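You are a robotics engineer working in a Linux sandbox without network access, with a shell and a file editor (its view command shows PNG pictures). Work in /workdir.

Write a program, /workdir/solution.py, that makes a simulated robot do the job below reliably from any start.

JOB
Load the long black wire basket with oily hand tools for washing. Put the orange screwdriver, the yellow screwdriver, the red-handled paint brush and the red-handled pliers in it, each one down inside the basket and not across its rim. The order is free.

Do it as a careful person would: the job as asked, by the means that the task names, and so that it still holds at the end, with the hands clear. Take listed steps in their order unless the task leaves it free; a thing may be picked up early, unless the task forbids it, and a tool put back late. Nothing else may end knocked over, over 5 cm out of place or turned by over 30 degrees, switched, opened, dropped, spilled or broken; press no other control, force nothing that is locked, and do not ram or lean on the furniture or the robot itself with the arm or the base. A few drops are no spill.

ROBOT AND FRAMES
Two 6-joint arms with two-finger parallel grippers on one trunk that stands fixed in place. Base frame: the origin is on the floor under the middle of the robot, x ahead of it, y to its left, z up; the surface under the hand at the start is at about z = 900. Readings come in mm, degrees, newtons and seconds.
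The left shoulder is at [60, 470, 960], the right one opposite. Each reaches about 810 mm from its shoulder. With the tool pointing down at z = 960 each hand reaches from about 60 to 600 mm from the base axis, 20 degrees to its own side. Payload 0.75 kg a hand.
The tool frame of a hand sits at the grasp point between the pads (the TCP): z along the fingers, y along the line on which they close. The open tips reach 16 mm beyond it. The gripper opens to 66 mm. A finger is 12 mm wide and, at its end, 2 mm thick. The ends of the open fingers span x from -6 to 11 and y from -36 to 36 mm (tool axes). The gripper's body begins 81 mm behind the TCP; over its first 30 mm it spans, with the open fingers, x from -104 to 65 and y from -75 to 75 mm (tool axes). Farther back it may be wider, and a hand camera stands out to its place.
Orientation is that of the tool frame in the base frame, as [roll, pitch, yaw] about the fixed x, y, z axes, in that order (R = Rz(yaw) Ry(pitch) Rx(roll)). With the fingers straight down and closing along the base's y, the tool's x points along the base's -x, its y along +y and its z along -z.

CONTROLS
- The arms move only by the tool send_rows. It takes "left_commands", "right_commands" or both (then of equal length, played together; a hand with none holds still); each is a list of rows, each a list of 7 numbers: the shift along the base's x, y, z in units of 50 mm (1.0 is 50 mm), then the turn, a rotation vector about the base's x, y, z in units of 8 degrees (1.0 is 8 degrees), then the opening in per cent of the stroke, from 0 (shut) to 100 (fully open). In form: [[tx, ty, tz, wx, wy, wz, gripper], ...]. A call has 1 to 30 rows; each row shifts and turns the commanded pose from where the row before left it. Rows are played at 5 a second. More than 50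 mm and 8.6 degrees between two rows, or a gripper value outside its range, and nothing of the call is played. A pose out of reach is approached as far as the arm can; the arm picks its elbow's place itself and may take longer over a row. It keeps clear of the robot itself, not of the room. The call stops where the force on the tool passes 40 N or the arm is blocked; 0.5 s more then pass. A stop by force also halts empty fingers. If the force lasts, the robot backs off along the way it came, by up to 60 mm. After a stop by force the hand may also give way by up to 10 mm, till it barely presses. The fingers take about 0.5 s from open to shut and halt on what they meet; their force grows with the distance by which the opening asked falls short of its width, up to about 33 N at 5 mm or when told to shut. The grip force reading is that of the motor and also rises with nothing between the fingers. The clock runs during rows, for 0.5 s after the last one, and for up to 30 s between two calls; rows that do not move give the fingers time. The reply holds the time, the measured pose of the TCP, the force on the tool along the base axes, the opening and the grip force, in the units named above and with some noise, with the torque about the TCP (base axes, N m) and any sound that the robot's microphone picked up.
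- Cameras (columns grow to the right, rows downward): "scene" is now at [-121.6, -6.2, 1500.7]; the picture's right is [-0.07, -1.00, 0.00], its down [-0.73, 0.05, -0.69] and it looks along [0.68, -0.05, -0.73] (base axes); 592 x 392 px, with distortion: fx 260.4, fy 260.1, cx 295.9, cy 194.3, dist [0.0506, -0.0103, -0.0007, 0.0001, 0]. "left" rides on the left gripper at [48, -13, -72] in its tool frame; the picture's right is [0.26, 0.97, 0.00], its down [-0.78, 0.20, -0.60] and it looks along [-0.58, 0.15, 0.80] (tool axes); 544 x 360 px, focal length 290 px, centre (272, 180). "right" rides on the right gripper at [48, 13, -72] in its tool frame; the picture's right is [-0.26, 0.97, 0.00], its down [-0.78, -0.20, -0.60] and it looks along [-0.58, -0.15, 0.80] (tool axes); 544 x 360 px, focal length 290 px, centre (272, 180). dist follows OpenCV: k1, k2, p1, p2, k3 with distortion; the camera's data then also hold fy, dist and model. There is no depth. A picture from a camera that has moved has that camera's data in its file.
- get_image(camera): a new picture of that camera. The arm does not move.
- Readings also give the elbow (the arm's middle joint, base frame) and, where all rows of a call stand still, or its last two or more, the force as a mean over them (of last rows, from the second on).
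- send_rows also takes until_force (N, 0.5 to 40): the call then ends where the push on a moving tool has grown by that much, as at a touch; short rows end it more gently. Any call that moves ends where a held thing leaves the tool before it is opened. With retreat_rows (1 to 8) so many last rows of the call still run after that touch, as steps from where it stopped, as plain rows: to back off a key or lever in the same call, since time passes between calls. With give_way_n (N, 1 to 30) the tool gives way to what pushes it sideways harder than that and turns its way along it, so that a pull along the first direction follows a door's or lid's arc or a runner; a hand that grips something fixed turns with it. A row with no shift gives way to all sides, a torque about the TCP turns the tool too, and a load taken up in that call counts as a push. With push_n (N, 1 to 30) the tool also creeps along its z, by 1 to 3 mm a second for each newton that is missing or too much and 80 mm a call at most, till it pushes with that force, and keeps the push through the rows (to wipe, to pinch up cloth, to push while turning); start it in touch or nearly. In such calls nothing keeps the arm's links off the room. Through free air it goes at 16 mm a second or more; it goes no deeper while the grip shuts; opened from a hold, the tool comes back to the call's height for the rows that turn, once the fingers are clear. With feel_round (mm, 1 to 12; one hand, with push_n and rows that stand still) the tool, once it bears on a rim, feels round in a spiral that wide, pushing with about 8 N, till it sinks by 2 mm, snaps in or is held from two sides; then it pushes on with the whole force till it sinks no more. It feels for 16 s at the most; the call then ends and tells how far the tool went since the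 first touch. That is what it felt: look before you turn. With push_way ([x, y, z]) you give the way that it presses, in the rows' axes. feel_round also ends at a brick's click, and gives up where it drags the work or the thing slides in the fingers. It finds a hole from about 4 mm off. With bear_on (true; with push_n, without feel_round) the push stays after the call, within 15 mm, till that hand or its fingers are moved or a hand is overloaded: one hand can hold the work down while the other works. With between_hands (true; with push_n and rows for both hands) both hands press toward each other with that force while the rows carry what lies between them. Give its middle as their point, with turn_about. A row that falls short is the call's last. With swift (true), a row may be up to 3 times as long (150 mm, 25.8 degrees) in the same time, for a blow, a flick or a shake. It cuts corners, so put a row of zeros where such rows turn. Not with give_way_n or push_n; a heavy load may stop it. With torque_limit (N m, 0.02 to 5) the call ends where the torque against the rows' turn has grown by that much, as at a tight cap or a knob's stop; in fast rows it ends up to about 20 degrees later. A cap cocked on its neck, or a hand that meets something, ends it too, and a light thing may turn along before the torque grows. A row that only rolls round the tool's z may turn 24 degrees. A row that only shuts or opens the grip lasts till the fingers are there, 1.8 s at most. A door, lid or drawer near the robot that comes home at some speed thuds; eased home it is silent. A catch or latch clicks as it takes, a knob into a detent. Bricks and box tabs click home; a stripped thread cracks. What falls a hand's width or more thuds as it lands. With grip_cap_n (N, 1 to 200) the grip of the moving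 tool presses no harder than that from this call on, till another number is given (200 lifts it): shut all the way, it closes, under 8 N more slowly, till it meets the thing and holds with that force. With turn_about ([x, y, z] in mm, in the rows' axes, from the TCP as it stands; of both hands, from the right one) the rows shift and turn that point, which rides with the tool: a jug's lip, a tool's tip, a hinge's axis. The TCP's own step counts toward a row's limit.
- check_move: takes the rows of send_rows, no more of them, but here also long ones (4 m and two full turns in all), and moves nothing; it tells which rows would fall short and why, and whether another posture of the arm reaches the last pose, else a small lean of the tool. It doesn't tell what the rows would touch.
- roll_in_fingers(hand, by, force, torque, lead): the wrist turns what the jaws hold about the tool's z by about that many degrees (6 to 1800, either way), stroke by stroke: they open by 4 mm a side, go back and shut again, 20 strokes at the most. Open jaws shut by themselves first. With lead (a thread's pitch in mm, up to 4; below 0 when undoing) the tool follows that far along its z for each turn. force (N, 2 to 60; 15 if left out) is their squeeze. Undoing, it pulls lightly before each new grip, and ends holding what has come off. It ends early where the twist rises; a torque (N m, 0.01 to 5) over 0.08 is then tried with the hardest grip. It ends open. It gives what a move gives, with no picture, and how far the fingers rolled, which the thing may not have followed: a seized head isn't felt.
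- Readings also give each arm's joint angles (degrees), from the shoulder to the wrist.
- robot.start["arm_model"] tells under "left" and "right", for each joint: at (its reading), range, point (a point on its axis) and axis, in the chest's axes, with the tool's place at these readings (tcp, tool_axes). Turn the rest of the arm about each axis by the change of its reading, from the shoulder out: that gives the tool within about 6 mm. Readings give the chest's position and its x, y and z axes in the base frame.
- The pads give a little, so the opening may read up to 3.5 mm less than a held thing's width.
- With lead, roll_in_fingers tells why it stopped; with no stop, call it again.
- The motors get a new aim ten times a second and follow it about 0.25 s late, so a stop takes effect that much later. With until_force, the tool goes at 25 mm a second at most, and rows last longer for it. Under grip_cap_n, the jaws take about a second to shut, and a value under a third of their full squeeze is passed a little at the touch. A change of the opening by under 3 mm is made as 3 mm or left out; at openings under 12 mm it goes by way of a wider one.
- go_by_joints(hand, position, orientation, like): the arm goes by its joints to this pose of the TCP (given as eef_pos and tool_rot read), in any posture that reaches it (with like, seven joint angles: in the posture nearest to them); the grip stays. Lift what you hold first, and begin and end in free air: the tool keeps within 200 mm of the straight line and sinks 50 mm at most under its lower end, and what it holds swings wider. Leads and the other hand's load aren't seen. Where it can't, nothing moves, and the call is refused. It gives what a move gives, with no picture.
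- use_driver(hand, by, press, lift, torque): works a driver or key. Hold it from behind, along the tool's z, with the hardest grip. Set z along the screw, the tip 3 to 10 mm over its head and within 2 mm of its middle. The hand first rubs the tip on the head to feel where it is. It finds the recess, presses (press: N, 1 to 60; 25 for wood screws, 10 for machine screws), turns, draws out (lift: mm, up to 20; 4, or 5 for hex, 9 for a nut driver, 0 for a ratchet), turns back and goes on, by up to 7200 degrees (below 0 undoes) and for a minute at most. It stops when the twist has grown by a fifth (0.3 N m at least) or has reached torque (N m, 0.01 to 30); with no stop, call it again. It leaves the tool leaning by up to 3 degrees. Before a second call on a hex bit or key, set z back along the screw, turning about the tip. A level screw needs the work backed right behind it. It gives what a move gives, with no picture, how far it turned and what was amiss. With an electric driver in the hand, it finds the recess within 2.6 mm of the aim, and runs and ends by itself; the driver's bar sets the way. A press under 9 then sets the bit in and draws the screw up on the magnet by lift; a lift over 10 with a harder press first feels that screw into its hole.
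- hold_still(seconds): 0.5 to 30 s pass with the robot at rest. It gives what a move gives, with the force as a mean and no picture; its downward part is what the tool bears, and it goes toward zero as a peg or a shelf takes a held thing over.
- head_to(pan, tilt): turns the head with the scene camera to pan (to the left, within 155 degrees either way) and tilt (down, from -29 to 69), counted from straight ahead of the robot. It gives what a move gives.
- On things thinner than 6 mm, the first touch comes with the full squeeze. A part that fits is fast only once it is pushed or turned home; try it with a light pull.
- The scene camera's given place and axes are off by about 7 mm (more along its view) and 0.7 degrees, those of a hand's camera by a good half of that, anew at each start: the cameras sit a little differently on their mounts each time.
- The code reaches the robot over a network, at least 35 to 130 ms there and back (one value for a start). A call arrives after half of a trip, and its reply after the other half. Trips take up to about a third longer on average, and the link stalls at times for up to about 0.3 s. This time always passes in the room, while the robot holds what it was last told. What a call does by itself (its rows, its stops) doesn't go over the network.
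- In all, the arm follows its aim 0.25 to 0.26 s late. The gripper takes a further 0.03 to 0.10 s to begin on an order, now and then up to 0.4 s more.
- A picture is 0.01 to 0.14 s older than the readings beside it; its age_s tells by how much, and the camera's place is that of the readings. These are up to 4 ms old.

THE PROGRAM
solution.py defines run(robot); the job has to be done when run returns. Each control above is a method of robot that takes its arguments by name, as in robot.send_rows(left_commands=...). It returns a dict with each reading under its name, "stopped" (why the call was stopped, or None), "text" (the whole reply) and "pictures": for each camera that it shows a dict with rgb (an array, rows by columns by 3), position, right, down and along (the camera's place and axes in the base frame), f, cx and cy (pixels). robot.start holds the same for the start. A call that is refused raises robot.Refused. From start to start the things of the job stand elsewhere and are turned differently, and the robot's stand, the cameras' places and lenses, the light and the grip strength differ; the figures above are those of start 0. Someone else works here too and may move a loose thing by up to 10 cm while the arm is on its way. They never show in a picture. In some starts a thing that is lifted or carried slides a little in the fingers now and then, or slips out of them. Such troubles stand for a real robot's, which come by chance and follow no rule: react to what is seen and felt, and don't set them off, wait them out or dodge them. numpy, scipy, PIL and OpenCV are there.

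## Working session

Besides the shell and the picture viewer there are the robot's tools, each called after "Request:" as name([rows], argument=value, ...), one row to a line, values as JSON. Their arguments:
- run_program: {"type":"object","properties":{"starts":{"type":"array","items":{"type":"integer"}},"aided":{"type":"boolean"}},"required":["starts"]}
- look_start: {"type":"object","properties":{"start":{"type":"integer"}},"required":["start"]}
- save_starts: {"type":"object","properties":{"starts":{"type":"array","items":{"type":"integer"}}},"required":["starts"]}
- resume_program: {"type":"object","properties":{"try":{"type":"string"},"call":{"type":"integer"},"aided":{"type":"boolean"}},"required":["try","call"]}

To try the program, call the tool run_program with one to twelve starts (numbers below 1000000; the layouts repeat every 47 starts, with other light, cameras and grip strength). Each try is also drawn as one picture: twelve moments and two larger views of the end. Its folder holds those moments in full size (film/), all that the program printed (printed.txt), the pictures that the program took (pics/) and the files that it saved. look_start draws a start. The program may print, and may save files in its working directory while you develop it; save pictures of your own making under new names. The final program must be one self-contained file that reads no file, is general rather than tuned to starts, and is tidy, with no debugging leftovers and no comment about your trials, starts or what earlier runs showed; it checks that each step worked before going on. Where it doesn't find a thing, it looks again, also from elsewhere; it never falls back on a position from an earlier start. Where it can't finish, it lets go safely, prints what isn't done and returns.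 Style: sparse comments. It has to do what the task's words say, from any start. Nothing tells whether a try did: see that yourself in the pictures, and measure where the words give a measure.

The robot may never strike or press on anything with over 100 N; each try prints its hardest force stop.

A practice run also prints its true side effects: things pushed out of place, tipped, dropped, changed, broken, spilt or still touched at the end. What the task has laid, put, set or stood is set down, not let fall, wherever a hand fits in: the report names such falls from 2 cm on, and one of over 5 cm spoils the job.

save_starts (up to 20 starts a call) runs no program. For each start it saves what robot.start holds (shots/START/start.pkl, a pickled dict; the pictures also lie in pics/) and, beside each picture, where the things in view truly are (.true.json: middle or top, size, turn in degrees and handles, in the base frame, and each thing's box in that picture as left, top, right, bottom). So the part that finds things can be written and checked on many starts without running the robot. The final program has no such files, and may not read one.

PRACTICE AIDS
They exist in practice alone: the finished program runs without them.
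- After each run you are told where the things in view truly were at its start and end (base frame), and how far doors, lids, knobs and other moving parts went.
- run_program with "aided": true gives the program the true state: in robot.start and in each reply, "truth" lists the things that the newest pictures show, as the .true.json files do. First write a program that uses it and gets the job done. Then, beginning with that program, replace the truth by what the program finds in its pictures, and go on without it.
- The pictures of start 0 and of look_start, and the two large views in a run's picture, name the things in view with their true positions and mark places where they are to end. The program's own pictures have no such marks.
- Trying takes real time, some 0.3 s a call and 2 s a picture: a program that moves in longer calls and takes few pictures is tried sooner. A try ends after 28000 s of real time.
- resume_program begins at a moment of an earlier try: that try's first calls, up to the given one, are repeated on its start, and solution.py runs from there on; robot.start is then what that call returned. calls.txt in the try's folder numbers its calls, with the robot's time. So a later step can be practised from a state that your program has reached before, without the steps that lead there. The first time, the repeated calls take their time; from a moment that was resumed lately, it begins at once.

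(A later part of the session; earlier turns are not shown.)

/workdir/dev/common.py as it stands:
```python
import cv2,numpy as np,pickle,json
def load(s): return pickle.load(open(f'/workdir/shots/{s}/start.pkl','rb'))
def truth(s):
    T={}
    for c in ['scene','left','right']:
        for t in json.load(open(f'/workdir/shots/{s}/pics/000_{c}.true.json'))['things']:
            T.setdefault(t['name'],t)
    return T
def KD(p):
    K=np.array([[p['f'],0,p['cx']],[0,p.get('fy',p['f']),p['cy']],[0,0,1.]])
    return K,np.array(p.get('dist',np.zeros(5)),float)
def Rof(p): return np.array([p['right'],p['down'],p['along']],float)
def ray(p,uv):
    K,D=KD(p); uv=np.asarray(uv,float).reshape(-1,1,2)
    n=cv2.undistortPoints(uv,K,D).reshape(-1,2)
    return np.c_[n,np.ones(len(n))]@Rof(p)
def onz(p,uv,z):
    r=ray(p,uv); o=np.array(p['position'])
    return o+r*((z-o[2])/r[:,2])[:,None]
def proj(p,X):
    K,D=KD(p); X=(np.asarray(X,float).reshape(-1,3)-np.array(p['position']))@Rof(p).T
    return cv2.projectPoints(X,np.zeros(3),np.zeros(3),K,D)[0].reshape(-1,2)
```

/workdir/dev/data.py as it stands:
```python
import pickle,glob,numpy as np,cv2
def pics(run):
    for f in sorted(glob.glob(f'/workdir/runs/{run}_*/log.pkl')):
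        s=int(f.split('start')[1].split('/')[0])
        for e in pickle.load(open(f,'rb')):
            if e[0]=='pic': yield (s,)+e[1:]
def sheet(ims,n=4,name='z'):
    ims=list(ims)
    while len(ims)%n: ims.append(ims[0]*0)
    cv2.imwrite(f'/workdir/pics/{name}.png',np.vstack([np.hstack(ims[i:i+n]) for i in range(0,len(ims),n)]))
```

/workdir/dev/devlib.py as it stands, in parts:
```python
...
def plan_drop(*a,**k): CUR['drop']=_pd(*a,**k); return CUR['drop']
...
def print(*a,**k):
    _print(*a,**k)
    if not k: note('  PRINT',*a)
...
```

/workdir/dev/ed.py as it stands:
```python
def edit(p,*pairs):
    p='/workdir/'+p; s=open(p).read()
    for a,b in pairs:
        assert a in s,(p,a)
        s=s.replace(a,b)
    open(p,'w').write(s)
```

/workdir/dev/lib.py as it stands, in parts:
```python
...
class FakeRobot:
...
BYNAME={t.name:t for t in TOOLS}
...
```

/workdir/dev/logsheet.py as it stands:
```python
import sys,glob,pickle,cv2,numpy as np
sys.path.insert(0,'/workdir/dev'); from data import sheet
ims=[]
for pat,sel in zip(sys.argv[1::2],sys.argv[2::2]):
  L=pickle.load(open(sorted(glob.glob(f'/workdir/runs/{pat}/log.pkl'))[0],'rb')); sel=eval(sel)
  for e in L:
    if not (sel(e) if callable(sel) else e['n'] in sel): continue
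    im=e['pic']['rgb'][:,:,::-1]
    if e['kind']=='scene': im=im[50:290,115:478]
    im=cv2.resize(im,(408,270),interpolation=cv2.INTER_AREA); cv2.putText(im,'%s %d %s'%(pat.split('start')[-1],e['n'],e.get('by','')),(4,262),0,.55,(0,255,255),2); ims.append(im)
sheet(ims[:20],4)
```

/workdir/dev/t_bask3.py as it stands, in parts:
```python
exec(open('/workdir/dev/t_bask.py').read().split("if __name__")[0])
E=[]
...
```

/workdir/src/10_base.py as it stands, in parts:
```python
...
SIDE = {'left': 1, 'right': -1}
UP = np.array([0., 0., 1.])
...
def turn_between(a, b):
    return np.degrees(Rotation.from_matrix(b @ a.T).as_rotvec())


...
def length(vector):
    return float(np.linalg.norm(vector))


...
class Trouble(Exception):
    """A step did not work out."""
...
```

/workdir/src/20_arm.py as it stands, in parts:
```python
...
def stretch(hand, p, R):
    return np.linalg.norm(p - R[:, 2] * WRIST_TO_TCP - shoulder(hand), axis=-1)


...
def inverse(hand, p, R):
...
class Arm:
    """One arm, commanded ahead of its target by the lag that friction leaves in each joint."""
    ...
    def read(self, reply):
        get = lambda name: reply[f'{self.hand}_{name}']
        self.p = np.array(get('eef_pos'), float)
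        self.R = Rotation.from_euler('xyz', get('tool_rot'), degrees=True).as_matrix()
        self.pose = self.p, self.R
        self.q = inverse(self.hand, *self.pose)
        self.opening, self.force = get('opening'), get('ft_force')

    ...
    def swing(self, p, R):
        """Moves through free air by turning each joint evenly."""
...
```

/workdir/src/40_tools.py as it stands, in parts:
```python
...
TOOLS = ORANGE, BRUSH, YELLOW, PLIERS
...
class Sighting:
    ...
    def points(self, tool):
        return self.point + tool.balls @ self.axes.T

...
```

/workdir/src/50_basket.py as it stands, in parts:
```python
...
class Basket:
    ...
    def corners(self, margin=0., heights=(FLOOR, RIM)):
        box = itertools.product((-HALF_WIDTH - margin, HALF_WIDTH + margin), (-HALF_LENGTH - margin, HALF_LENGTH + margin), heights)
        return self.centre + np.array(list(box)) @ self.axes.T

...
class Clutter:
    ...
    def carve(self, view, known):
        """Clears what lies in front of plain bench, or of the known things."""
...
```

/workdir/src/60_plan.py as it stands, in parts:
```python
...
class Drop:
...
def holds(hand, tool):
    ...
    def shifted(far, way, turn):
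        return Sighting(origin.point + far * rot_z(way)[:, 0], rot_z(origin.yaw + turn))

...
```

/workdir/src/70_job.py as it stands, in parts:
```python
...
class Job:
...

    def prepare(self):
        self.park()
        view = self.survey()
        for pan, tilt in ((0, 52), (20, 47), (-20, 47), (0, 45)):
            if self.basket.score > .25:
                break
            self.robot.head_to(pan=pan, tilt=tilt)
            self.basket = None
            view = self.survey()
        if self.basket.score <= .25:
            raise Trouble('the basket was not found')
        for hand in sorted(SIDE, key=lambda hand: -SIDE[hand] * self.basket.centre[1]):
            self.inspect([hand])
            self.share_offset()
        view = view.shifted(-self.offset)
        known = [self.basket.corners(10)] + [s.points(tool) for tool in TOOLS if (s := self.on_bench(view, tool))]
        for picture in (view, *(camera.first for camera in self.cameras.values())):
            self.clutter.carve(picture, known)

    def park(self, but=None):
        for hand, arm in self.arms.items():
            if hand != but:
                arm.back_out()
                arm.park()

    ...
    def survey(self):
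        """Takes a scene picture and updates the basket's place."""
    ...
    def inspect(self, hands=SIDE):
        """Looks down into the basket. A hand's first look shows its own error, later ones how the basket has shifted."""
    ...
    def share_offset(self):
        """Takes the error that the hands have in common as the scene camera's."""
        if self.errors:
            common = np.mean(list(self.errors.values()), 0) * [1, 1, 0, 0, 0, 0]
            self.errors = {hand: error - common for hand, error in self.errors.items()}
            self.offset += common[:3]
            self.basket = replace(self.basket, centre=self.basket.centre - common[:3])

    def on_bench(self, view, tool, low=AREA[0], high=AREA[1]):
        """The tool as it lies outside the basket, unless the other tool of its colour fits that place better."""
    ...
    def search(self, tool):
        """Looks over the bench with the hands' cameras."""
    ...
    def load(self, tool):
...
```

```bash
cd /workdir && python3 - <<'E'
import sys
sys.path.insert(0,'/workdir/dev')
from ed import edit
s=open('/workdir/src/70_job.py').read()
a=s.index("    def prepare(self):"); b=s.index("    def park(self, but=None):")
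new='''    def prepare(self):
        """Finds the basket, has the hands' cameras confirm it, and maps what else stands on the bench."""
        for head in (None, (0, 52), (20, 47), (-20, 47), (0, 45)):
            self.park()
            if head:
                self.robot.head_to(pan=head[0], tilt=head[1])
            self.basket, self.offset = None, np.zeros(3)
            view = self.survey()
            if self.basket.score > .4:
                self.shift_scene(self.basket.centre * UP)
                for hand in sorted(SIDE, key=lambda hand: -SIDE[hand] * self.basket.centre[1]):
                    self.inspect([hand])
                    self.share_offset()
            if self.errors:
                break
        else:
            raise Trouble('the basket was not found')
        view = view.shifted(-self.offset)
        known = [self.basket.corners(10)] + [s.points(tool) for tool in TOOLS if (s := self.on_bench(view, tool))]
        for picture in (view, *(camera.first for camera in self.cameras.values())):
            self.clutter.carve(picture, known)

'''
open('/workdir/src/70_job.py','w').write(s[:a]+new+s[b:])
edit('src/70_job.py',("""            self.offset += common[:3]
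            self.basket = replace(self.basket, centre=self.basket.centre - common[:3])
""","""            self.shift_scene(common[:3])

    def shift_scene(self, offset):
        self.offset = self.offset + offset
        self.basket = replace(self.basket, centre=self.basket.centre - offset)
"""))
E
awk '/locate.*orange/{f=1} f' runs/032_start95/notes.txt | grep -v "on_rim -\|fit_to_basket\|touch_down" | cut -c1-175 | head -120
```

```text
 12   40s locate S([330. -83. 917.] -96 seen 1.00 m 0.37 f 0.38 st 0 sc 0.55) orange screwdriver T([337.0, -116.0, 920.0] yaw -95 tilt 3 z [896.0, 944.0])
 12   40s plan_pick H(right ora t11 l-15 +) S([330. -83. 917.] -96 seen 1.00 m 0.37 f 0.38 st 0 sc 0.55)
 16   52s sight S([335. -85. 919.] -96 seen 1.00 m 0.85 f 0.63 st 0 sc 1.41) 
 22   58s sight S([335. -85. 920.] -96 seen 1.00 m 0.88 f 0.85 st 1 sc 1.48) 
 25   61s sight S([335. -89. 920.] -96 seen 0.89 m 0.92 f 0.89 st 1 sc 1.52) 
 29   64s sight S([334. -95. 923.] -96 seen 0.89 m 0.85 f 0.83 st 1 sc 1.40) 
 41   73s sight S([336. -86. 920.] -97 seen 0.96 m 0.64 f 0.79 st 2 sc 1.21) 
 48   82s grasp S([334. -95. 923.] -96 seen 0.89 m 0.85 f 0.83 st 1 sc 1.40) p[ 295.  -83. 1079.] op 27.4 g0 F[1.6, 0.2, -7.9]
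 49   82s plan_relay S([ 395. -439.  917.] -96 seen 0.00 m 0.00 f 0.00 st 0 sc 0.00) 
   STOP call 50 stopped in row 1 (right hand): the held thing left the tool [([294.2, -82.4, 1086.8], [0.5, 2.6, 2.4], 507)]
  PRINT orange screwdriver: stopped in row 1 (right hand): the held thing left the tool; the commanded pose is now the measured one
 58  109s inspect  B([456. -59.] -4.0 0.64) offset [11.3 -7.2  0. ] contents [0, 0, 0, 0]
 58  109s locate S([ 352. -222.  917.] -89 seen 1.00 m 0.35 f 0.39 st 0 sc 0.71) orange screwdriver T([366.0, -254.0, 916.0] yaw -90 tilt 90 z [900.0, 931.0])
 58  109s plan_pick H(right ora t-33 l-30 +) S([ 352. -222.  917.] -89 seen 1.00 m 0.35 f 0.39 st 0 sc 0.71)
 62  116s sight S([ 360. -223.  917.] -91 seen 1.00 m 0.62 f 0.37 st 0 sc 0.95) 
 68  122s sight S([ 363. -225.  916.] -86 seen 0.99 m 0.79 f 0.44 st 5 sc 0.97) 
 72  126s sight S([ 359. -227.  920.] -90 seen 0.87 m 0.87 f 0.58 st 2 sc 1.14) 
 77  130s sight S([ 363. -222.  914.] -92 seen 1.00 m 0.85 f 0.61 st 1 sc 1.24) 
 86  137s sight S([ 362. -220.  916.] -92 seen 0.75 m 0.81 f 0.55 st 1 sc 1.04) 
 94  147s grasp S([ 363. -222.  914.] -92 seen 1.00 m 0.85 f 0.61 st 1 sc 1.24) p[ 268. -208. 1086.] op 35.1 g31 F[1.8, -0.5, -8.5]
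 95  147s check_hold  H(right ora t-33 l-30 +) m 0.88 op 35.1 p[ 268. -208. 1086.] T([277.0, -249.0, 1075.0] yaw -88 tilt 103 z [1049.0, 1101.0])
   SHORT call 96 ['right hand out of reach, approached as far as the arm can: row 22 (row 22: joint 5 at its end (1 is at the shoulder); short by 7.0 mm and 7.0 degrees)']
 96  152s plan_relay S([ 516. -351.  917.] 58 seen 0.00 m 0.00 f 0.00 st 0 sc 0.00) 
  PRINT orange screwdriver: the hand has not got to where it was sent
117  202s inspect  B([458. -59.] -3.6 0.64) offset [11.3 -7.2  0. ] contents [0, 0, 0, 0]
117  202s locate S([ 514. -342.  917.] 56 seen 1.00 m 0.45 f 0.52 st 0 sc 0.73) orange screwdriver T([535.0, -315.0, 916.0] yaw 63 tilt 90 z [900.0, 931.0])
117  202s plan_pick H(right ora t-33 l0 +) S([ 514. -342.  917.] 56 seen 1.00 m 0.45 f 0.52 st 0 sc 0.73)
122  216s sight S([ 521. -344.  914.] 61 seen 0.95 m 0.97 f 0.88 st 1 sc 1.59) 
128  222s sight S([ 522. -345.  913.] 61 seen 1.00 m 0.97 f 0.88 st 0 sc 1.61) 
132  226s sight S([ 522. -345.  915.] 61 seen 0.90 m 0.81 f 0.71 st 0 sc 1.25) 
134  227s sight S([ 521. -345.  914.] 60 seen 0.80 m 0.74 f 0.62 st 0 sc 1.05) 
144  235s sight S([ 521. -347.  915.] 61 seen 0.67 m 0.79 f 0.47 st 0 sc 0.93) 
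148  241s grasp S([ 521. -345.  914.] 60 seen 0.80 m 0.74 f 0.62 st 0 sc 1.05) p[ 522. -347. 1077.] op 27.2 g31 F[0.5, -1.1, -9.1]
149  241s check_hold  H(right ora t-33 l0 +) m 0.70 op 27.2 p[ 522. -347. 1077.] T([537.0, -311.0, 1075.0] yaw 64 tilt 89 z [1058.0, 1091.0])
152  245s check_hold  H(right ora t-33 l0 +) m 0.72 op 27.2 p[ 454. -291. 1192.] T([450.0, -260.0, 1170.0] yaw 94 tilt 95 z [1090.0, 1250.0])
158  249s check_hold  H(right ora t-33 l0 +) m 0.70 op 27.2 p[ 448. -291. 1160.] T([446.0, -259.0, 1137.0] yaw 90 tilt 97 z [1058.0, 1217.0])
164  254s check_hold  H(right ora t-33 l0 +) m 0.72 op 27.2 p[ 453. -215. 1095.] T([450.0, -184.0, 1073.0] yaw 91 tilt 96 z [993.0, 1153.0])
177  272s put_in - D(c137 [ 450. -297. 1154.]->[ 460. -127. 1012.] z[  1.   0. -10.]) T([466.0, -107.0, 920.0] yaw 84 tilt 90 z [904.0, 935.0])
182  286s inspect  B([461. -59.] -3.3 0.64) offset [11.3 -7.2  0. ] contents [3262, 1418, 0, 1558]
182  286s locate - orange screwdriver T([466.0, -107.0, 920.0] yaw 84 tilt 90 z [904.0, 935.0])
184  292s locate S([428. 265. 909.] -155 seen 1.00 m 0.92 f 0.82 st 0 sc 1.56) paint brush T([390.0, 245.0, 908.0] yaw -154 tilt 0 z [900.0, 917.0])
184  292s plan_pick H(left pai t-0 l0 -) S([428. 265. 909.] -155 seen 1.00 m 0.92 f 0.82 st 0 sc 1.56)
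189  310s sight S([426. 269. 903.] -152 seen 0.89 m 0.90 f 0.50 st 2 sc 1.19) 
195  316s sight S([423. 265. 902.] -153 seen 0.76 m 0.91 f 0.52 st 2 sc 1.14) 
200  320s sight S([422. 264. 904.] -154 seen 0.67 m 0.92 f 0.49 st 1 sc 1.08) 
202  321s sight S([423. 263. 906.] -154 seen 0.67 m 0.99 f 0.64 st 2 sc 1.24) 
210  327s sight S([423. 263. 906.] -154 seen 0.69 m 1.00 f 0.70 st 2 sc 1.26) 
   STOP call 213 stopped in row 9 (left hand): the held thing left the tool [([414.4, 259.4, 1021.8], [0.0, -0.9, 0.4], 486)]
  PRINT paint brush: stopped in row 9 (left hand): the held thing left the tool; the commanded pose is now the measured one
219  345s locate S([439. 258. 909.] -159 seen 1.00 m 0.92 f 0.83 st 0 sc 1.56) paint brush T([400.0, 240.0, 908.0] yaw -157 tilt 0 z [900.0, 917.0])
219  345s plan_pick H(left pai t-0 l0 +) S([439. 258. 909.] -159 seen 1.00 m 0.92 f 0.83 st 0 sc 1.56)
223  358s sight S([440. 263. 909.] -156 seen 1.00 m 1.00 f 0.81 st 1 sc 1.56) 
229  364s sight S([439. 259. 908.] -157 seen 0.81 m 1.00 f 0.78 st 1 sc 1.45) 
234  368s sight S([437. 257. 908.] -157 seen 0.76 m 1.00 f 0.76 st 1 sc 1.41) 
238  371s sight S([437. 255. 908.] -157 seen 0.78 m 1.00 f 0.82 st 1 sc 1.48) 
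248  378s sight S([436. 255. 908.] -157 seen 0.79 m 1.00 f 0.84 st 0 sc 1.51) 
251  383s grasp S([437. 255. 908.] -157 seen 0.78 m 1.00 f 0.82 st 1 sc 1.48) p[ 436.  252. 1071.] op 21.7 g31 F[-15.5, 8.0, -10.5]
252  383s check_hold  H(left pai t-0 l0 +) m 0.97 op 21.7 p[ 436.  252. 1071.] T([401.0, 238.0, 1064.0] yaw -158 tilt 2 z [1055.0, 1074.0])
   STOP call 253 stopped in row 6 (left hand): the held thing left the tool [([449.7, 230.9, 1132.8], [2.8, -2.3, 3.4], 581)]
  PRINT paint brush: stopped in row 6 (left hand): the held thing left the tool; the commanded pose is now the measured one
257  394s locate S([706. 236. 909.] 163 seen 1.00 m 0.81 f 0.72 st 0 sc 1.28) paint brush T([662.0, 248.0, 908.0] yaw 158 tilt 179 z [898.0, 917.0])
257  394s plan_pick H(left pai t33 l-28 + WEAK) S([706. 236. 909.] 163 seen 1.00 m 0.81 f 0.72 st 0 sc 1.28)
261  401s sight S([684. 243. 908.] 157 seen 0.95 m 0.97 f 0.76 st 1 sc 1.51) 
267  407s sight S([689. 236. 903.] 157 seen 0.95 m 0.97 f 0.72 st 2 sc 1.45) 
272  412s sight S([694. 230. 902.] 158 seen 0.85 m 0.98 f 0.73 st 0 sc 1.44) 
275  414s sight S([695. 229. 902.] 158 seen 0.85 m 0.99 f 0.70 st 0 sc 1.41) 
284  422s sight S([696. 228. 903.] 158 seen 0.85 m 0.99 f 0.66 st 0 sc 1.36) 
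  PRINT paint brush: the fingers shut to 0 mm
299  448s inspect  B([461. -59.] -3.0 0.64) offset [11.3 -7.2  0. ] contents [3242, 1355, 0, 1485]
299  448s locate S([702. 222. 909.] 146 seen 1.00 m 0.56 f 0.41 st 0 sc 0.76) paint brush T([659.0, 240.0, 908.0] yaw 146 tilt 179 z [898.0, 917.0])
299  448s plan_pick H(left pai t44 l-28 + WEAK) S([702. 222. 909.] 146 seen 1.00 m 0.56 f 0.41 st 0 sc 0.76)
304  463s sight S([668. 235. 908.] 146 seen 0.73 m 0.95 f 0.64 st 0 sc 1.24) 
304  463s plan_pick H(left pai t-33 l28 - WEAK) S([668. 235. 908.] 146 seen 0.73 m 0.95 f 0.64 st 0 sc 1.24)
309  474s sight S([689. 234. 907.] 148 seen 0.56 m 0.95 f 0.47 st 1 sc 1.04) 
315  480s sight S([689. 227. 904.] 147 seen 0.70 m 0.97 f 0.61 st 2 sc 1.24) 
320  485s sight S([687. 220. 900.] 147 seen 0.66 m 0.97 f 0.56 st 1 sc 1.24) 
323  487s sight S([686. 217. 899.] 147 seen 0.69 m 0.95 f 0.56 st 0 sc 1.29) 
334  496s sight S([686. 218. 902.] 149 seen 0.72 m 0.87 f 0.60 st 4 sc 1.18) 
  PRINT paint brush: the fingers shut to 0 mm
349  524s inspect  B([461. -58.] -3.0 0.64) offset [11.3 -7.2  0. ] contents [3316, 1277, 0, 1389]
349  524s locate S([698. 214. 909.] 138 seen 1.00 m 0.57 f 0.37 st 0 sc 0.73) paint brush T([657.0, 235.0, 908.0] yaw 142 tilt 179 z [898.0, 917.0])
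349  524s plan_pick H(left pai t44 l-28 + WEAK) S([698. 214. 909.] 138 seen 1.00 m 0.57 f 0.37 st 0 sc 0.73)
354  538s sight S([663. 234. 908.] 143 seen 0.61 m 0.99 f 0.56 st 0 sc 1.14) 
354  538s plan_pick H(left pai t22 l-5 +) S([663. 234. 908.] 143 seen 0.61 m 0.99 f 0.56 st 0 sc 1.14)
358  544s sight S([684. 223. 907.] 144 seen 1.00 m 0.96 f 0.82 st 1 sc 1.58) 
364  550s sight S([688. 214. 905.] 144 seen 1.00 m 0.98 f 0.84 st 0 sc 1.55) 
369  554s sight S([687. 212. 906.] 143 seen 1.00 m 0.97 f 0.83 st 1 sc 1.51) 
373  557s sight S([689. 211. 905.] 143 seen 0.96 m 0.97 f 0.81 st 0 sc 1.55) 
384  566s sight S([688. 203. 903.] 143 seen 0.91 m 0.94 f 0.73 st 0 sc 1.40) 
  PRINT paint brush: the fingers shut to 39 mm
398  592s inspect  B([461. -58.] -3.0 0.64) offset [11.3 -7.2  0. ] contents [3351, 1364, 0, 1487]
398  592s locate S([701. 202. 909.] 145 seen 1.00 m 0.55 f 0.44 st 0 sc 0.75) paint brush T([657.0, 226.0, 908.0] yaw 141 tilt 179 z [898.0, 917.0])
398  592s plan_pick H(left pai t44 l-28 + WEAK) S([701. 202. 909.] 145 seen 1.00 m 0.55 f 0.44 st 0 sc 0.75)
403  607s sight S([670. 216. 907.] 142 seen 0.88 m 0.95 f 0.70 st 2 sc 1.42) 
409  613s sight S([678. 202. 901.] 141 seen 1.00 m 0.88 f 0.58 st 3 sc 1.27) 
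412  616s sight S([685. 194. 899.] 141 seen 0.92 m 0.95 f 0.58 st 0 sc 1.30) 
414  618s sight S([687. 193. 900.] 141 seen 0.90 m 0.93 f 0.54 st 0 sc 1.25) 
425  626s sight S([686. 194. 902.] 141 seen 0.86 m 0.91 f 0.51 st 0 sc 1.13) 
  PRINT paint brush: the fingers shut to 0 mm
437  645s locate S([689. 191. 909.] 131 seen 0.90 m 0.63 f 0.35 st 0 sc 0.67) paint brush T([651.0, 218.0, 908.0] yaw 135 tilt 179 z [898.0, 917.0])
437  645s plan_pick H(left pai t-22 l-28 - WEAK) S([689. 191. 909.] 131 seen 0.90 m 0.63 f 0.35 st 0 sc 0.67)
442  656s sight S([682. 200. 911.] 136 seen 0.93 m 0.94 f 0.79 st 1 sc 1.53) 
448  662s sight S([681. 195. 910.] 135 seen 0.74 m 0.95 f 0.66 st 0 sc 1.35) 
452  666s sight S([679. 192. 911.] 135 seen 0.64 m 0.96 f 0.59 st 0 sc 1.23) 
457  670s sight S([681. 193. 910.] 137 seen 0.70 m 0.99 f 0.71 st 0 sc 1.39) 
   STOP call 466 stopped in row 1 (left hand):  at 40 N  [([659.0, 195.8, 927.4], [-2.8, 1.7, -0.5], 579)]
468  679s sight S([680. 193. 910.] 138 seen 0.66 m 1.00 f 0.69 st 1 sc 1.43) 
   STOP call 474 stopped in row 1 (left hand):  at 40 N  [([661.2, 194.6, 928.3], [8.7, -5.1, 2.9], 577)]
  PRINT paint brush: stopped in row 1 (left hand): the force on the tool passed its limit at 40 N (the readings are from after the stop); the commanded pose is now the measure
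480  698s locate S([695. 199. 909.] 139 seen 0.98 m 0.75 f 0.69 st 0 sc 1.17) paint brush T([654.0, 226.0, 908.0] yaw 137 tilt 179 z [898.0, 917.0])
481  698s locate S([ 318. -520.  912.] 95 seen 1.00 m 0.77 f 0.69 st 0 sc 1.15) yellow screwdriver T([331.0, -480.0, 913.0] yaw 92 tilt 2 z [898.0, 929.0])
481  698s plan_pick H(right yel t-0 l0 +) S([ 318. -520.  912.] 95 seen 1.00 m 0.77 f 0.69 st 0 sc 1.15)
485  709s sight S([ 331. -517.  912.] 93 seen 1.00 m 0.96 f 0.86 st 1 sc 1.85) 
491  714s sight S([ 332. -518.  913.] 92 seen 1.00 m 0.97 f 0.91 st 1 sc 1.81) 
495  718s sight S([ 331. -519.  912.] 92 seen 1.00 m 0.98 f 0.90 st 1 sc 1.72) 
497  719s sight S([ 331. -519.  912.] 92 seen 1.00 m 0.97 f 0.89 st 1 sc 1.74) 
508  727s sight S([ 332. -519.  911.] 91 seen 1.00 m 0.95 f 0.86 st 0 sc 1.69) 
   STOP call 509 stopped in row 1 (right hand):  at 40 N  [([329.5, -521.4, 916.3], [-0.6, -0.3, 0.3], 314)]
  PRINT yellow screwdriver: stopped in row 1 (right hand): the force on the tool passed its limit at 40 N (the readings are from after the stop); the commanded pose is now the
514  736s locate S([ 314. -521.  912.] 96 seen 1.00 m 0.78 f 0.67 st 0 sc 1.14) yellow screwdriver T([326.0, -480.0, 913.0] yaw 93 tilt 2 z [898.0, 929.0])
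```

```bash
cd /workdir && grep -h -B2 "STOP.*40 N" runs/032_start{98,99,104}/notes.txt runs/032_start95/notes.txt | cut -c1-170; python3 - <<'E'
import pickle
L=pickle.load(open('/workdir/runs/032_start95/log.pkl','rb')); last=None
for e in L:
    t=e['truth'].get('funnel')
    if t and (t['centre'],t['tilt'])!=last: last=(t['centre'],t['tilt']); print(e['n'],e['kind'],t['centre'],t['yaw'],t['tilt'],t['t'],t.get('size'))
E
python3 dev/logsheet.py 032_start95 '(252,257,260,261,267,275,284,295,304,309,315,323,334,358,373,384)'
```

```text
181  269s touch_down - p[ 266. -408.  913.] op 42.0 g3 F[-5.4, -4.2, 18.8] exp 912
182  269s sight S([ 268. -401.  908.] 65 seen 0.97 m 0.98 f 0.86 st 0 sc 1.73) 
   STOP call 183 stopped in row 1 (right hand):  at 40 N  [([265.0, -406.6, 912.7], [6.3, -0.3, -2.1], 200)]
--
206  316s sight S([ 263. -410.  913.] 64 seen 0.60 m 0.98 f 0.62 st 0 sc 1.27) 
208  318s sight S([ 265. -408.  911.] 64 seen 0.61 m 0.96 f 0.60 st 0 sc 1.18) 
   STOP call 220 stopped in row 1 (right hand):  at 40 N  [([265.7, -406.9, 915.9], [-4.1, -1.6, 6.2], 223)]
--
 55   90s grasp S([329. -57. 929.] 83 seen 0.55 m 0.77 f 0.59 st 0 sc 1.18) p[ 243.  -38. 1084.] op 29.4 g33 F[0.2, 1.0, -10.9]
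 56   90s check_hold  H(right ora t22 l-30 -) m 0.89 op 29.4 p[ 243.  -38. 1084.] T([260.0, -7.0, 1074.0] yaw 90 tilt 24 z [1036.0, 1113.0])
   STOP call 57 stopped in row 20 (right hand):  at 40 N  [([451.9, -318.0, 1222.5], [-12.4, -7.6, -17.9], 600)]
--
195  281s check_hold  H(right yel t-33 l0 +) m 0.88 op 16.1 p[ 258. -290. 1067.] T([292.0, -334.0, 1071.0] yaw -56 tilt 3 z [1055.0, 1087.0])
   SHORT call 196 ['right hand out of reach, approached as far as the arm can: row 28 (row 28: joint 5 at its end (1 is at the shoulder); short by 10.0 mm and 6.0 degrees
   STOP call 196 stopped in row 29 (right hand):  at 40 N  [([387.1, -261.8, 1189.7], [-1.5, -1.6, -3.1], 583)]
   STOP call 197 stopped in row 7 (right hand):  at 40 N  [([432.2, -264.8, 1187.2], [21.1, 13.3, 19.1], 596)]
   STOP call 198 stopped in row 9 (right hand):  at 40 N  [([446.9, -297.8, 1191.2], [16.9, 7.7, 16.5], 596)]
--
244  352s grasp S([ 694. -446.  904.] -37 seen 0.38 m 0.99 f 0.33 st 2 sc 0.93) p[ 640. -434. 1074.] op 13.2 g30 F[-30.6, -2.9, -16.3]
245  352s check_hold  H(right pli t22 l0 - g0) m 0.95 op 13.2 p[ 640. -434. 1074.] T([663.0, -411.0, 1061.0] yaw -152 tilt 1 z [1053.0, 1069.0])
   STOP call 246 stopped in row 28 (right hand):  at 40 N  [([552.0, -179.1, 1161.9], [0.4, 0.5, 1.1], 596)]
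   STOP call 247 stopped in row 5 (right hand):  at 40 N  [([538.9, -163.0, 1175.2], [2.0, 1.2, 2.1], 595)]
--
452  666s sight S([679. 192. 911.] 135 seen 0.64 m 0.96 f 0.59 st 0 sc 1.23) 
457  670s sight S([681. 193. 910.] 137 seen 0.70 m 0.99 f 0.71 st 0 sc 1.39) 
   STOP call 466 stopped in row 1 (left hand):  at 40 N  [([659.0, 195.8, 927.4], [-2.8, 1.7, -0.5], 579)]
--
468  679s sight S([680. 193. 910.] 138 seen 0.66 m 1.00 f 0.69 st 1 sc 1.43) 
473  683s touch_down - p[661. 197. 924.] op 35.1 g0 F[-0.3, -2.3, 17.2] exp 923
   STOP call 474 stopped in row 1 (left hand):  at 40 N  [([661.2, 194.6, 928.3], [8.7, -5.1, 2.9], 577)]
--
507  727s touch_down - p[ 331. -521.  916.] op 41.4 g1 F[3.3, -0.7, 13.8] exp 917
508  727s sight S([ 332. -519.  911.] 91 seen 1.00 m 0.95 f 0.86 st 0 sc 1.69) 
   STOP call 509 stopped in row 1 (right hand):  at 40 N  [([329.5, -521.4, 916.3], [-0.6, -0.3, 0.3], 314)]
10 hand [630.0, 190.0, 962.0] -90.0 0 30.0 [135.0, 115.0, 125.0]
257 scene [636.0, 160.0, 962.0] -96.0 0 388.4 [135.0, 115.0, 125.0]
296 scene [634.0, 158.0, 962.0] -94.0 0 434.4 [135.0, 115.0, 125.0]
346 scene [630.0, 154.0, 962.0] -92.0 0 509.1 [135.0, 115.0, 125.0]
384 hand [625.0, 142.0, 962.0] -93.0 0 566.0 [135.0, 115.0, 125.0]
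395 scene [621.0, 138.0, 962.0] -93.0 0 577.6 [135.0, 115.0, 125.0]
437 scene [620.0, 138.0, 962.0] -93.0 0 639.1 [135.0, 115.0, 125.0]
457 hand [628.0, 136.0, 962.0] -99.0 0 669.6 [135.0, 115.0, 125.0]
468 hand [621.0, 103.0, 962.0] -127.0 0 679.0 [135.0, 115.0, 125.0]
```

View /workdir/pics/z.png

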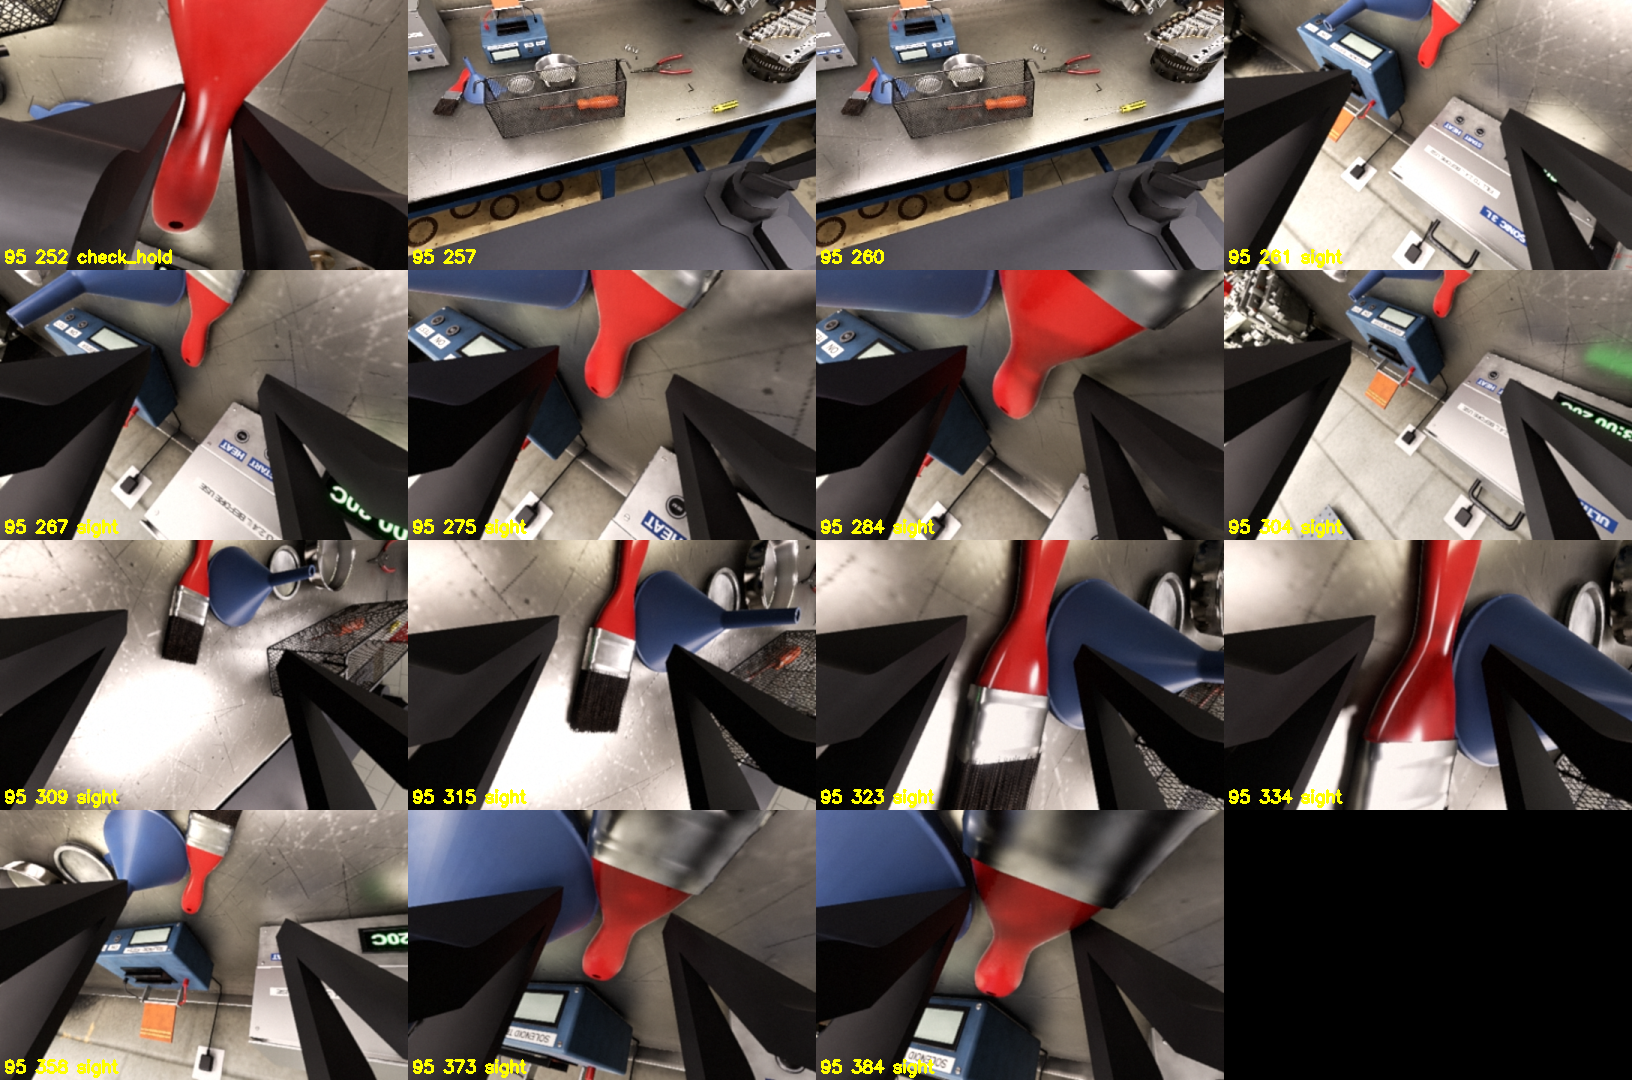

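```bash
cd /workdir && python3 - <<'E'
import glob,re
for f in sorted(glob.glob('/workdir/runs/0[23][0-9]_*/notes.txt')):
    cur=None
    for l in open(f):
        if 'plan_pick' in l:
            m=re.search(r'H\((.*?)\) S\((\[.*?\])',l); cur=m and 'WEAK' in m.group(1) and (l.split()[0],m.group(1),m.group(2))
        elif cur and (' grasp ' in l or 'PRINT' in l):
            print(f.split('/')[-2],*cur,'->','GRASPED' if ' grasp ' in l else l.strip()[6:60]); cur=None
E
cat > dev/t_j5.py <<'E'
exec(open('/workdir/dev/lib.py').read())
for run,n in (('032_start95',95),('032_start99',195),('032_start99',56),('032_start104',245)):
    e=[e for e in pickle.load(open(f'/workdir/runs/{run}/log.pkl','rb')) if e['n']==n][0]
    tool=BYNAME[e['hold'][0]]; A=Arm(FakeRobot(0),e['hand']); A.p,A.R=A.pose=A.command=e['pose']; A.q=inverse(A.hand,*A.pose); A.opening=e['opening']; A.load=e['load']
    h=min(holds(e['hand'],tool),key=lambda h:length(h.place-e['hold'][1])+length(turn_between(h.axes,e['hold'][2])))
    d=plan_drop(h,Basket(*e['basket']))
    P=[]; A.glide=lambda path:P.extend(path); A.swing(*d.hover)
    print(run,n,len(P))
    for i,(p,R) in enumerate(P):
        if i%3==0 or i==len(P)-1: print('  ',i+1,p.round(),inverse(A.hand,p,R),int(stretch(A.hand,p,R)))
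E
python3 dev/t_j5.py
```

```text
027_start59 250 right pli t33 l0 + g3 WEAK [ 709. -363.  907.] -> pliers: it is no longer under the hand
031_start106 198 right pli t33 l0 + g3 WEAK [ 737. -377.  907.] -> pliers: it is no longer under the hand
031_start106 229 right pli t44 l-16 + g0 WEAK [ 736. -377.  907.] -> pliers: the hand has not got to where it was sent
031_start106 266 right pli t33 l16 + g3 WEAK [ 736. -378.  907.] -> GRASPED
032_start105 342 right pli t44 l28 + g3 WEAK [ 413. -124.  907.] -> pliers: it was not seen from above
032_start107 731 right pai t11 l-28 - WEAK [ 376.  -57. 1045.] -> paint brush: it was seen in a new place each time
032_start107 742 right pai t22 l-28 + WEAK [370. -32. 909.] -> paint brush: it was not seen from above
032_start153 200 right pli t33 l0 + g3 WEAK [ 713. -358.  907.] -> GRASPED
032_start95 257 left pai t33 l-28 + WEAK [706. 236. 909.] -> paint brush: the fingers shut to 0 mm
032_start95 304 left pai t-33 l28 - WEAK [668. 235. 908.] -> paint brush: the fingers shut to 0 mm
032_start95 398 left pai t44 l-28 + WEAK [701. 202. 909.] -> paint brush: the fingers shut to 0 mm
032_start95 437 left pai t-22 l-28 - WEAK [689. 191. 909.] -> paint brush: stopped in row 1 (left hand): the force o
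032_start95 642 left pai t44 l-28 + WEAK [694. 198. 909.] -> paint brush: the fingers shut to 0 mm
032_start95 95 37
   1 [ 268. -208. 1106.] [ 71.7   6.3  84.2 -38.7 112.8 -14.9] 487
   4 [ 271. -208. 1152.] [ 70.8   7.2  73.7 -40.7 119.6 -18.5] 518
   7 [ 282. -209. 1169.] [ 67.8   8.9  66.5 -39.4 122.5 -12.1] 536
   10 [ 294. -211. 1188.] [ 64.4  11.5  57.6 -38.  126.   -4.8] 557
   13 [ 309. -214. 1207.] [ 60.5  15.4  46.1 -36.5 130.4   4. ] 578
   16 [ 326. -220. 1223.] [ 55.9  20.7  32.1 -35.  135.8  14.3] 596
   19 [ 331. -244. 1235.] [ 50.9  17.9  32.1 -29.4 136.2  31.3] 596
   22 [ 340. -261. 1241.] [ 45.9  16.1  32.1 -23.1 135.3  49.4] 596
   25 [ 353. -272. 1241.] [ 41.   15.3  32.1 -17.  133.3  66.8] 596
   28 [ 371. -278. 1239.] [ 36.6  15.5  32.1 -11.8 130.4  82.1] 596
   31 [ 391. -282. 1233.] [ 32.8  16.1  32.1  -7.6 127.2  94.9] 596
   34 [ 411. -285. 1227.] [ 29.6  17.1  32.1  -4.3 124.  105.4] 596
   37 [ 431. -289. 1220.] [ 26.7  18.3  32.1  -1.6 120.7 114.5] 596
032_start99 195 45
   1 [ 258. -290. 1087.] [ 62.9 -10.4 102.7 -29.3 103.8 -62.9] 423
   4 [ 261. -289. 1129.] [ 62.2  -9.6  93.6 -29.9 110.8 -64. ] 456
   7 [ 268. -284. 1135.] [ 60.   -7.7  89.8 -28.3 111.9 -54.9] 469
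   10 [ 277. -280. 1143.] [ 57.6  -5.6  85.3 -26.6 113.4 -45. ] 483
   13 [ 288. -276. 1153.] [ 54.9  -3.1  79.8 -24.6 115.4 -33.9] 500
   16 [ 302. -272. 1164.] [ 51.8  -0.1  73.2 -22.4 117.8 -21.2] 519
   19 [ 318. -269. 1176.] [ 48.3   3.5  65.6 -19.9 120.5  -6.9] 539
   22 [ 336. -267. 1186.] [ 44.6   7.5  57.4 -17.2 123.3   8.6] 557
   25 [ 355. -268. 1194.] [ 40.8  11.7  49.1 -14.1 126.   24.9] 573
   28 [ 374. -270. 1198.] [ 37.   15.8  41.4 -10.9 128.2  41.2] 585
   31 [ 393. -275. 1200.] [ 33.5  19.7  34.5  -7.8 129.9  56.8] 593
   34 [ 407. -283. 1199.] [ 30.2  21.1  32.1  -4.7 129.7  71.3] 596
   37 [ 417. -291. 1198.] [ 27.4  21.2  32.1  -2.  128.3  84. ] 596
   40 [ 428. -299. 1195.] [ 24.9  21.6  32.1   0.3 126.9  95. ] 596
   43 [ 438. -306. 1193.] [ 22.6  21.9  32.1   2.3 125.6 104.7] 596
   45 [ 444. -310. 1191.] [ 21.2  22.2  32.1   3.5 124.7 110.8] 596
032_start99 56 20
   1 [ 243.  -38. 1104.] [ 77.4   3.5  84.8 -27.4  66.7  -6. ] 485
   4 [ 259.  -45. 1149.] [ 75.2   5.1  73.7 -25.6  76.1 -12.7] 518
   7 [ 309.  -75. 1166.] [ 67.7   8.1  65.2 -23.8  84.5 -23.2] 540
   10 [ 365. -125. 1186.] [ 57.6  12.6  53.1 -21.5  95.9 -37.2] 566
   13 [ 413. -191. 1203.] [ 46.2  18.3  39.  -19.  108.8 -53. ] 588
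   16 [ 436. -257. 1212.] [ 36.1  20.4  32.1 -16.2 117.5 -66.1] 596
   19 [ 442. -307. 1214.] [ 28.6  19.6  32.1 -13.6 121.5 -75.1] 596
   20 [ 443. -321. 1215.] [ 26.4  19.4  32.1 -12.8 122.5 -77.7] 596
032_start104 245 33
   1 [ 631. -435. 1091.] [ 5.2 33.8 36.6 -4.8 88.2 11.1] 591
   4 [ 612. -429. 1129.] [ 6.2 32.  32.1 -5.5 94.3  7.9] 596
   7 [ 606. -405. 1138.] [ 9.6 31.1 32.1 -7.7 94.4 -0.6] 595
   10 [ 599. -378. 1147.] [ 13.4  30.3  32.1 -10.3  94.4 -10.6] 596
   13 [ 592. -345. 1156.] [ 18.1  29.6  32.1 -13.4  94.  -22.6] 596
   16 [ 584. -307. 1162.] [ 23.4  29.4  32.1 -16.9  93.  -36.3] 596
   19 [ 576. -264. 1164.] [ 29.   29.9  32.1 -20.6  91.1 -50.4] 596
   22 [ 568. -220. 1161.] [ 34.5  31.1  32.1 -24.1  88.7 -63.8] 596
   25 [ 554. -183. 1162.] [ 39.3  30.7  33.9 -27.3  86.2 -75.5] 594
   28 [ 535. -156. 1172.] [ 43.5  30.   34.2 -30.   85.6 -86.2] 593
   31 [ 518. -135. 1180.] [ 46.9  29.1  35.1 -32.2  84.7 -94.9] 592
   33 [ 508. -122. 1185.] [  49.1   28.4   36.   -33.6   84.  -100.1] 591
```

```bash
cd /workdir && awk '/locate.*yellow/{f=1} f' runs/032_start105/notes.txt | grep -v "on_rim -\|fit_to_basket\|touch_down\| sight S" | cut -c1-200; python3 dev/logsheet.py 032_start105 "lambda e:e['n']>195 and e.get('by') in ('look_at','check_hold')"
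```

```text
142  221s locate S([ 363. -204.  912.] 52 seen 1.00 m 0.83 f 0.65 st 0 sc 1.26) yellow screwdriver T([305.0, -294.0, 913.0] yaw -124 tilt 2 z [898.0, 929.0])
142  221s plan_pick H(right yel t33 l-15 -) S([ 363. -204.  912.] 52 seen 1.00 m 0.83 f 0.65 st 0 sc 1.26)
177  257s grasp S([ 348. -218.  911.] 64 seen 0.81 m 0.94 f 0.81 st 2 sc 1.56) p[ 317. -190. 1078.] op 19.4 g33 F[2.1, 1.2, -9.9]
178  257s check_hold  H(right yel t33 l-15 -) m 0.80 op 19.4 p[ 317. -190. 1078.] T([270.0, -275.0, 1067.0] yaw -121 tilt 8 z [1053.0, 1080.0])
181  261s check_hold  H(right yel t33 l-15 -) m 0.83 op 19.4 p[ 457. -297. 1194.] T([458.0, -387.0, 1229.0] yaw -90 tilt 30 z [1169.0, 1289.0])
185  263s check_hold  H(right yel t33 l-15 -) m 0.83 op 19.4 p[ 454. -294. 1163.] T([454.0, -380.0, 1202.0] yaw -91 tilt 35 z [1135.0, 1270.0])
190  268s check_hold  H(right yel t33 l-15 -) m 0.81 op 19.4 p[ 454. -218. 1097.] T([453.0, -305.0, 1137.0] yaw -91 tilt 35 z [1070.0, 1205.0])
200  283s put_in - D(c120 [ 455. -298. 1155.]->[ 454. -127. 1013.] z[  2.   1. -10.]) T([470.0, -218.0, 999.0] yaw -97 tilt 95 z [917.0, 1081.0])
205  297s inspect  B([445. -78.] 0.2 0.42) offset [-14. -17.   0.] contents [4140, 4550, 940, 4661]
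205  297s locate - yellow screwdriver T([470.0, -218.0, 999.0] yaw -97 tilt 95 z [917.0, 1081.0])
207  304s locate S([ 655. -441.  907.] 3 seen 1.00 m 0.89 f 0.56 st 0 sc 1.37) pliers T([611.0, -451.0, 906.0] yaw -103 tilt 0 z [899.0, 914.0])
207  304s plan_pick H(right pli t22 l0 - g0) S([ 655. -441.  907.] 3 seen 1.00 m 0.89 f 0.56 st 0 sc 1.37)
211  312s plan_pick H(right pli t22 l0 - g0) S([ 643. -472.  908.] 7 seen 0.65 m 0.97 f 0.50 st 1 sc 1.25)
238  342s grasp S([ 651. -451.  901.] 11 seen 0.48 m 0.95 f 0.42 st 0 sc 1.15) p[ 613. -484. 1070.] op 11.6 g32 F[-27.7, 3.1, -13.8]
239  342s check_hold  H(right pli t22 l0 - g0) m 0.98 op 11.6 p[ 613. -484. 1070.] T([613.0, -454.0, 1046.0] yaw -105 tilt 25 z [994.0, 1099.0])
   STOP call 240 stopped in row 15 (right hand): the held thing left the tool [([569.4, -307.8, 1152.4], [-22.5, -8.6, -16.1], 598)]
  PRINT pliers: stopped in row 15 (right hand): the held thing left the tool; the commanded pose is now the measured one
247  364s inspect  B([445. -77.] 0.1 0.42) offset [-14. -17.   0.] contents [4101, 4634, 972, 4765]
247  364s locate S([ 644. -241.  907.] 48 seen 0.26 m 0.67 f 0.07 st 0 sc 0.47) pliers T([606.0, -286.0, 906.0] yaw -59 tilt 0 z [899.0, 914.0])
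247  364s plan_pick H(right pli t-33 l0 + g0) S([ 644. -241.  907.] 48 seen 0.26 m 0.67 f 0.07 st 0 sc 0.47)
252  377s plan_pick H(right pli t-33 l0 + g0) S([ 647. -274.  901.] 49 seen 1.00 m 0.91 f 0.53 st 6 sc 1.29)
286  411s grasp S([ 636. -260.  896.] 52 seen 0.78 m 0.86 f 0.45 st 2 sc 1.07) p[ 607. -316. 1060.] op 11.6 g33 F[6.0, 0.9, -7.4]
287  411s check_hold  H(right pli t-33 l0 + g0) m 0.78 op 11.6 p[ 607. -316. 1060.] T([586.0, -285.0, 1062.0] yaw -60 tilt 0 z [1054.0, 1070.0])
290  419s check_hold  H(right pli t-33 l0 + g0) m 0.91 op 11.6 p[ 449. -234. 1196.] T([437.0, -251.0, 1149.0] yaw 27 tilt 69 z [1091.0, 1207.0])
293  422s check_hold  H(right pli t-33 l0 + g0) m 0.89 op 11.6 p[ 450. -229. 1180.] T([438.0, -247.0, 1133.0] yaw 27 tilt 69 z [1076.0, 1190.0])
298  428s check_hold  H(right pli t-33 l0 + g0) m 0.87 op 11.6 p[ 451. -158. 1120.] T([439.0, -177.0, 1073.0] yaw 27 tilt 69 z [1015.0, 1131.0])
311  447s put_in - D(c143 [ 452. -232. 1175.]->[ 452.  -74. 1044.] z[ 6. -1. -8.]) T([475.0, -71.0, 940.0] yaw -12 tilt 72 z [911.0, 969.0])
316  461s inspect  B([445. -78.] 0.0 0.42) offset [-14. -17.   0.] contents [4129, 5340, 809, 5438]
333  510s search S([ 413. -306.  907.] -100 seen 0.26 m 0.47 f 0.18 st 0 sc 0.21) 
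333  510s locate S([ 413. -306.  907.] -100 seen 0.26 m 0.47 f 0.18 st 0 sc 0.21) pliers T([475.0, -71.0, 940.0] yaw -12 tilt 72 z [911.0, 969.0])
333  510s plan_pick H(right pli t22 l-16 + g3 WEAK) S([ 413. -306.  907.] -100 seen 0.26 m 0.47 f 0.18 st 0 sc 0.21)
337  516s plan_pick H(right pli t11 l28 - g0 WEAK) S([ 369. -266.  907.] -102 seen 0.54 m 0.46 f 0.10 st 0 sc 0.13)
342  528s plan_pick H(right pli t44 l28 + g3 WEAK) S([ 413. -124.  907.] 179 seen 0.26 m 0.46 f 0.20 st 0 sc 0.31)
346  536s sight - 
  PRINT pliers: it was not seen from above
351  551s inspect  B([446. -78.] 0.0 0.42) offset [-14. -17.   0.] contents [4131, 5551, 835, 5685]
351  551s locate - pliers T([475.0, -71.0, 940.0] yaw -12 tilt 72 z [911.0, 969.0])
354  554s inspect  B([446. -80.] 0.1 0.42) offset [-14. -17.   0.] contents [4060, 5416, 841, 5544]
  PRINT All four tools are in the basket.
```

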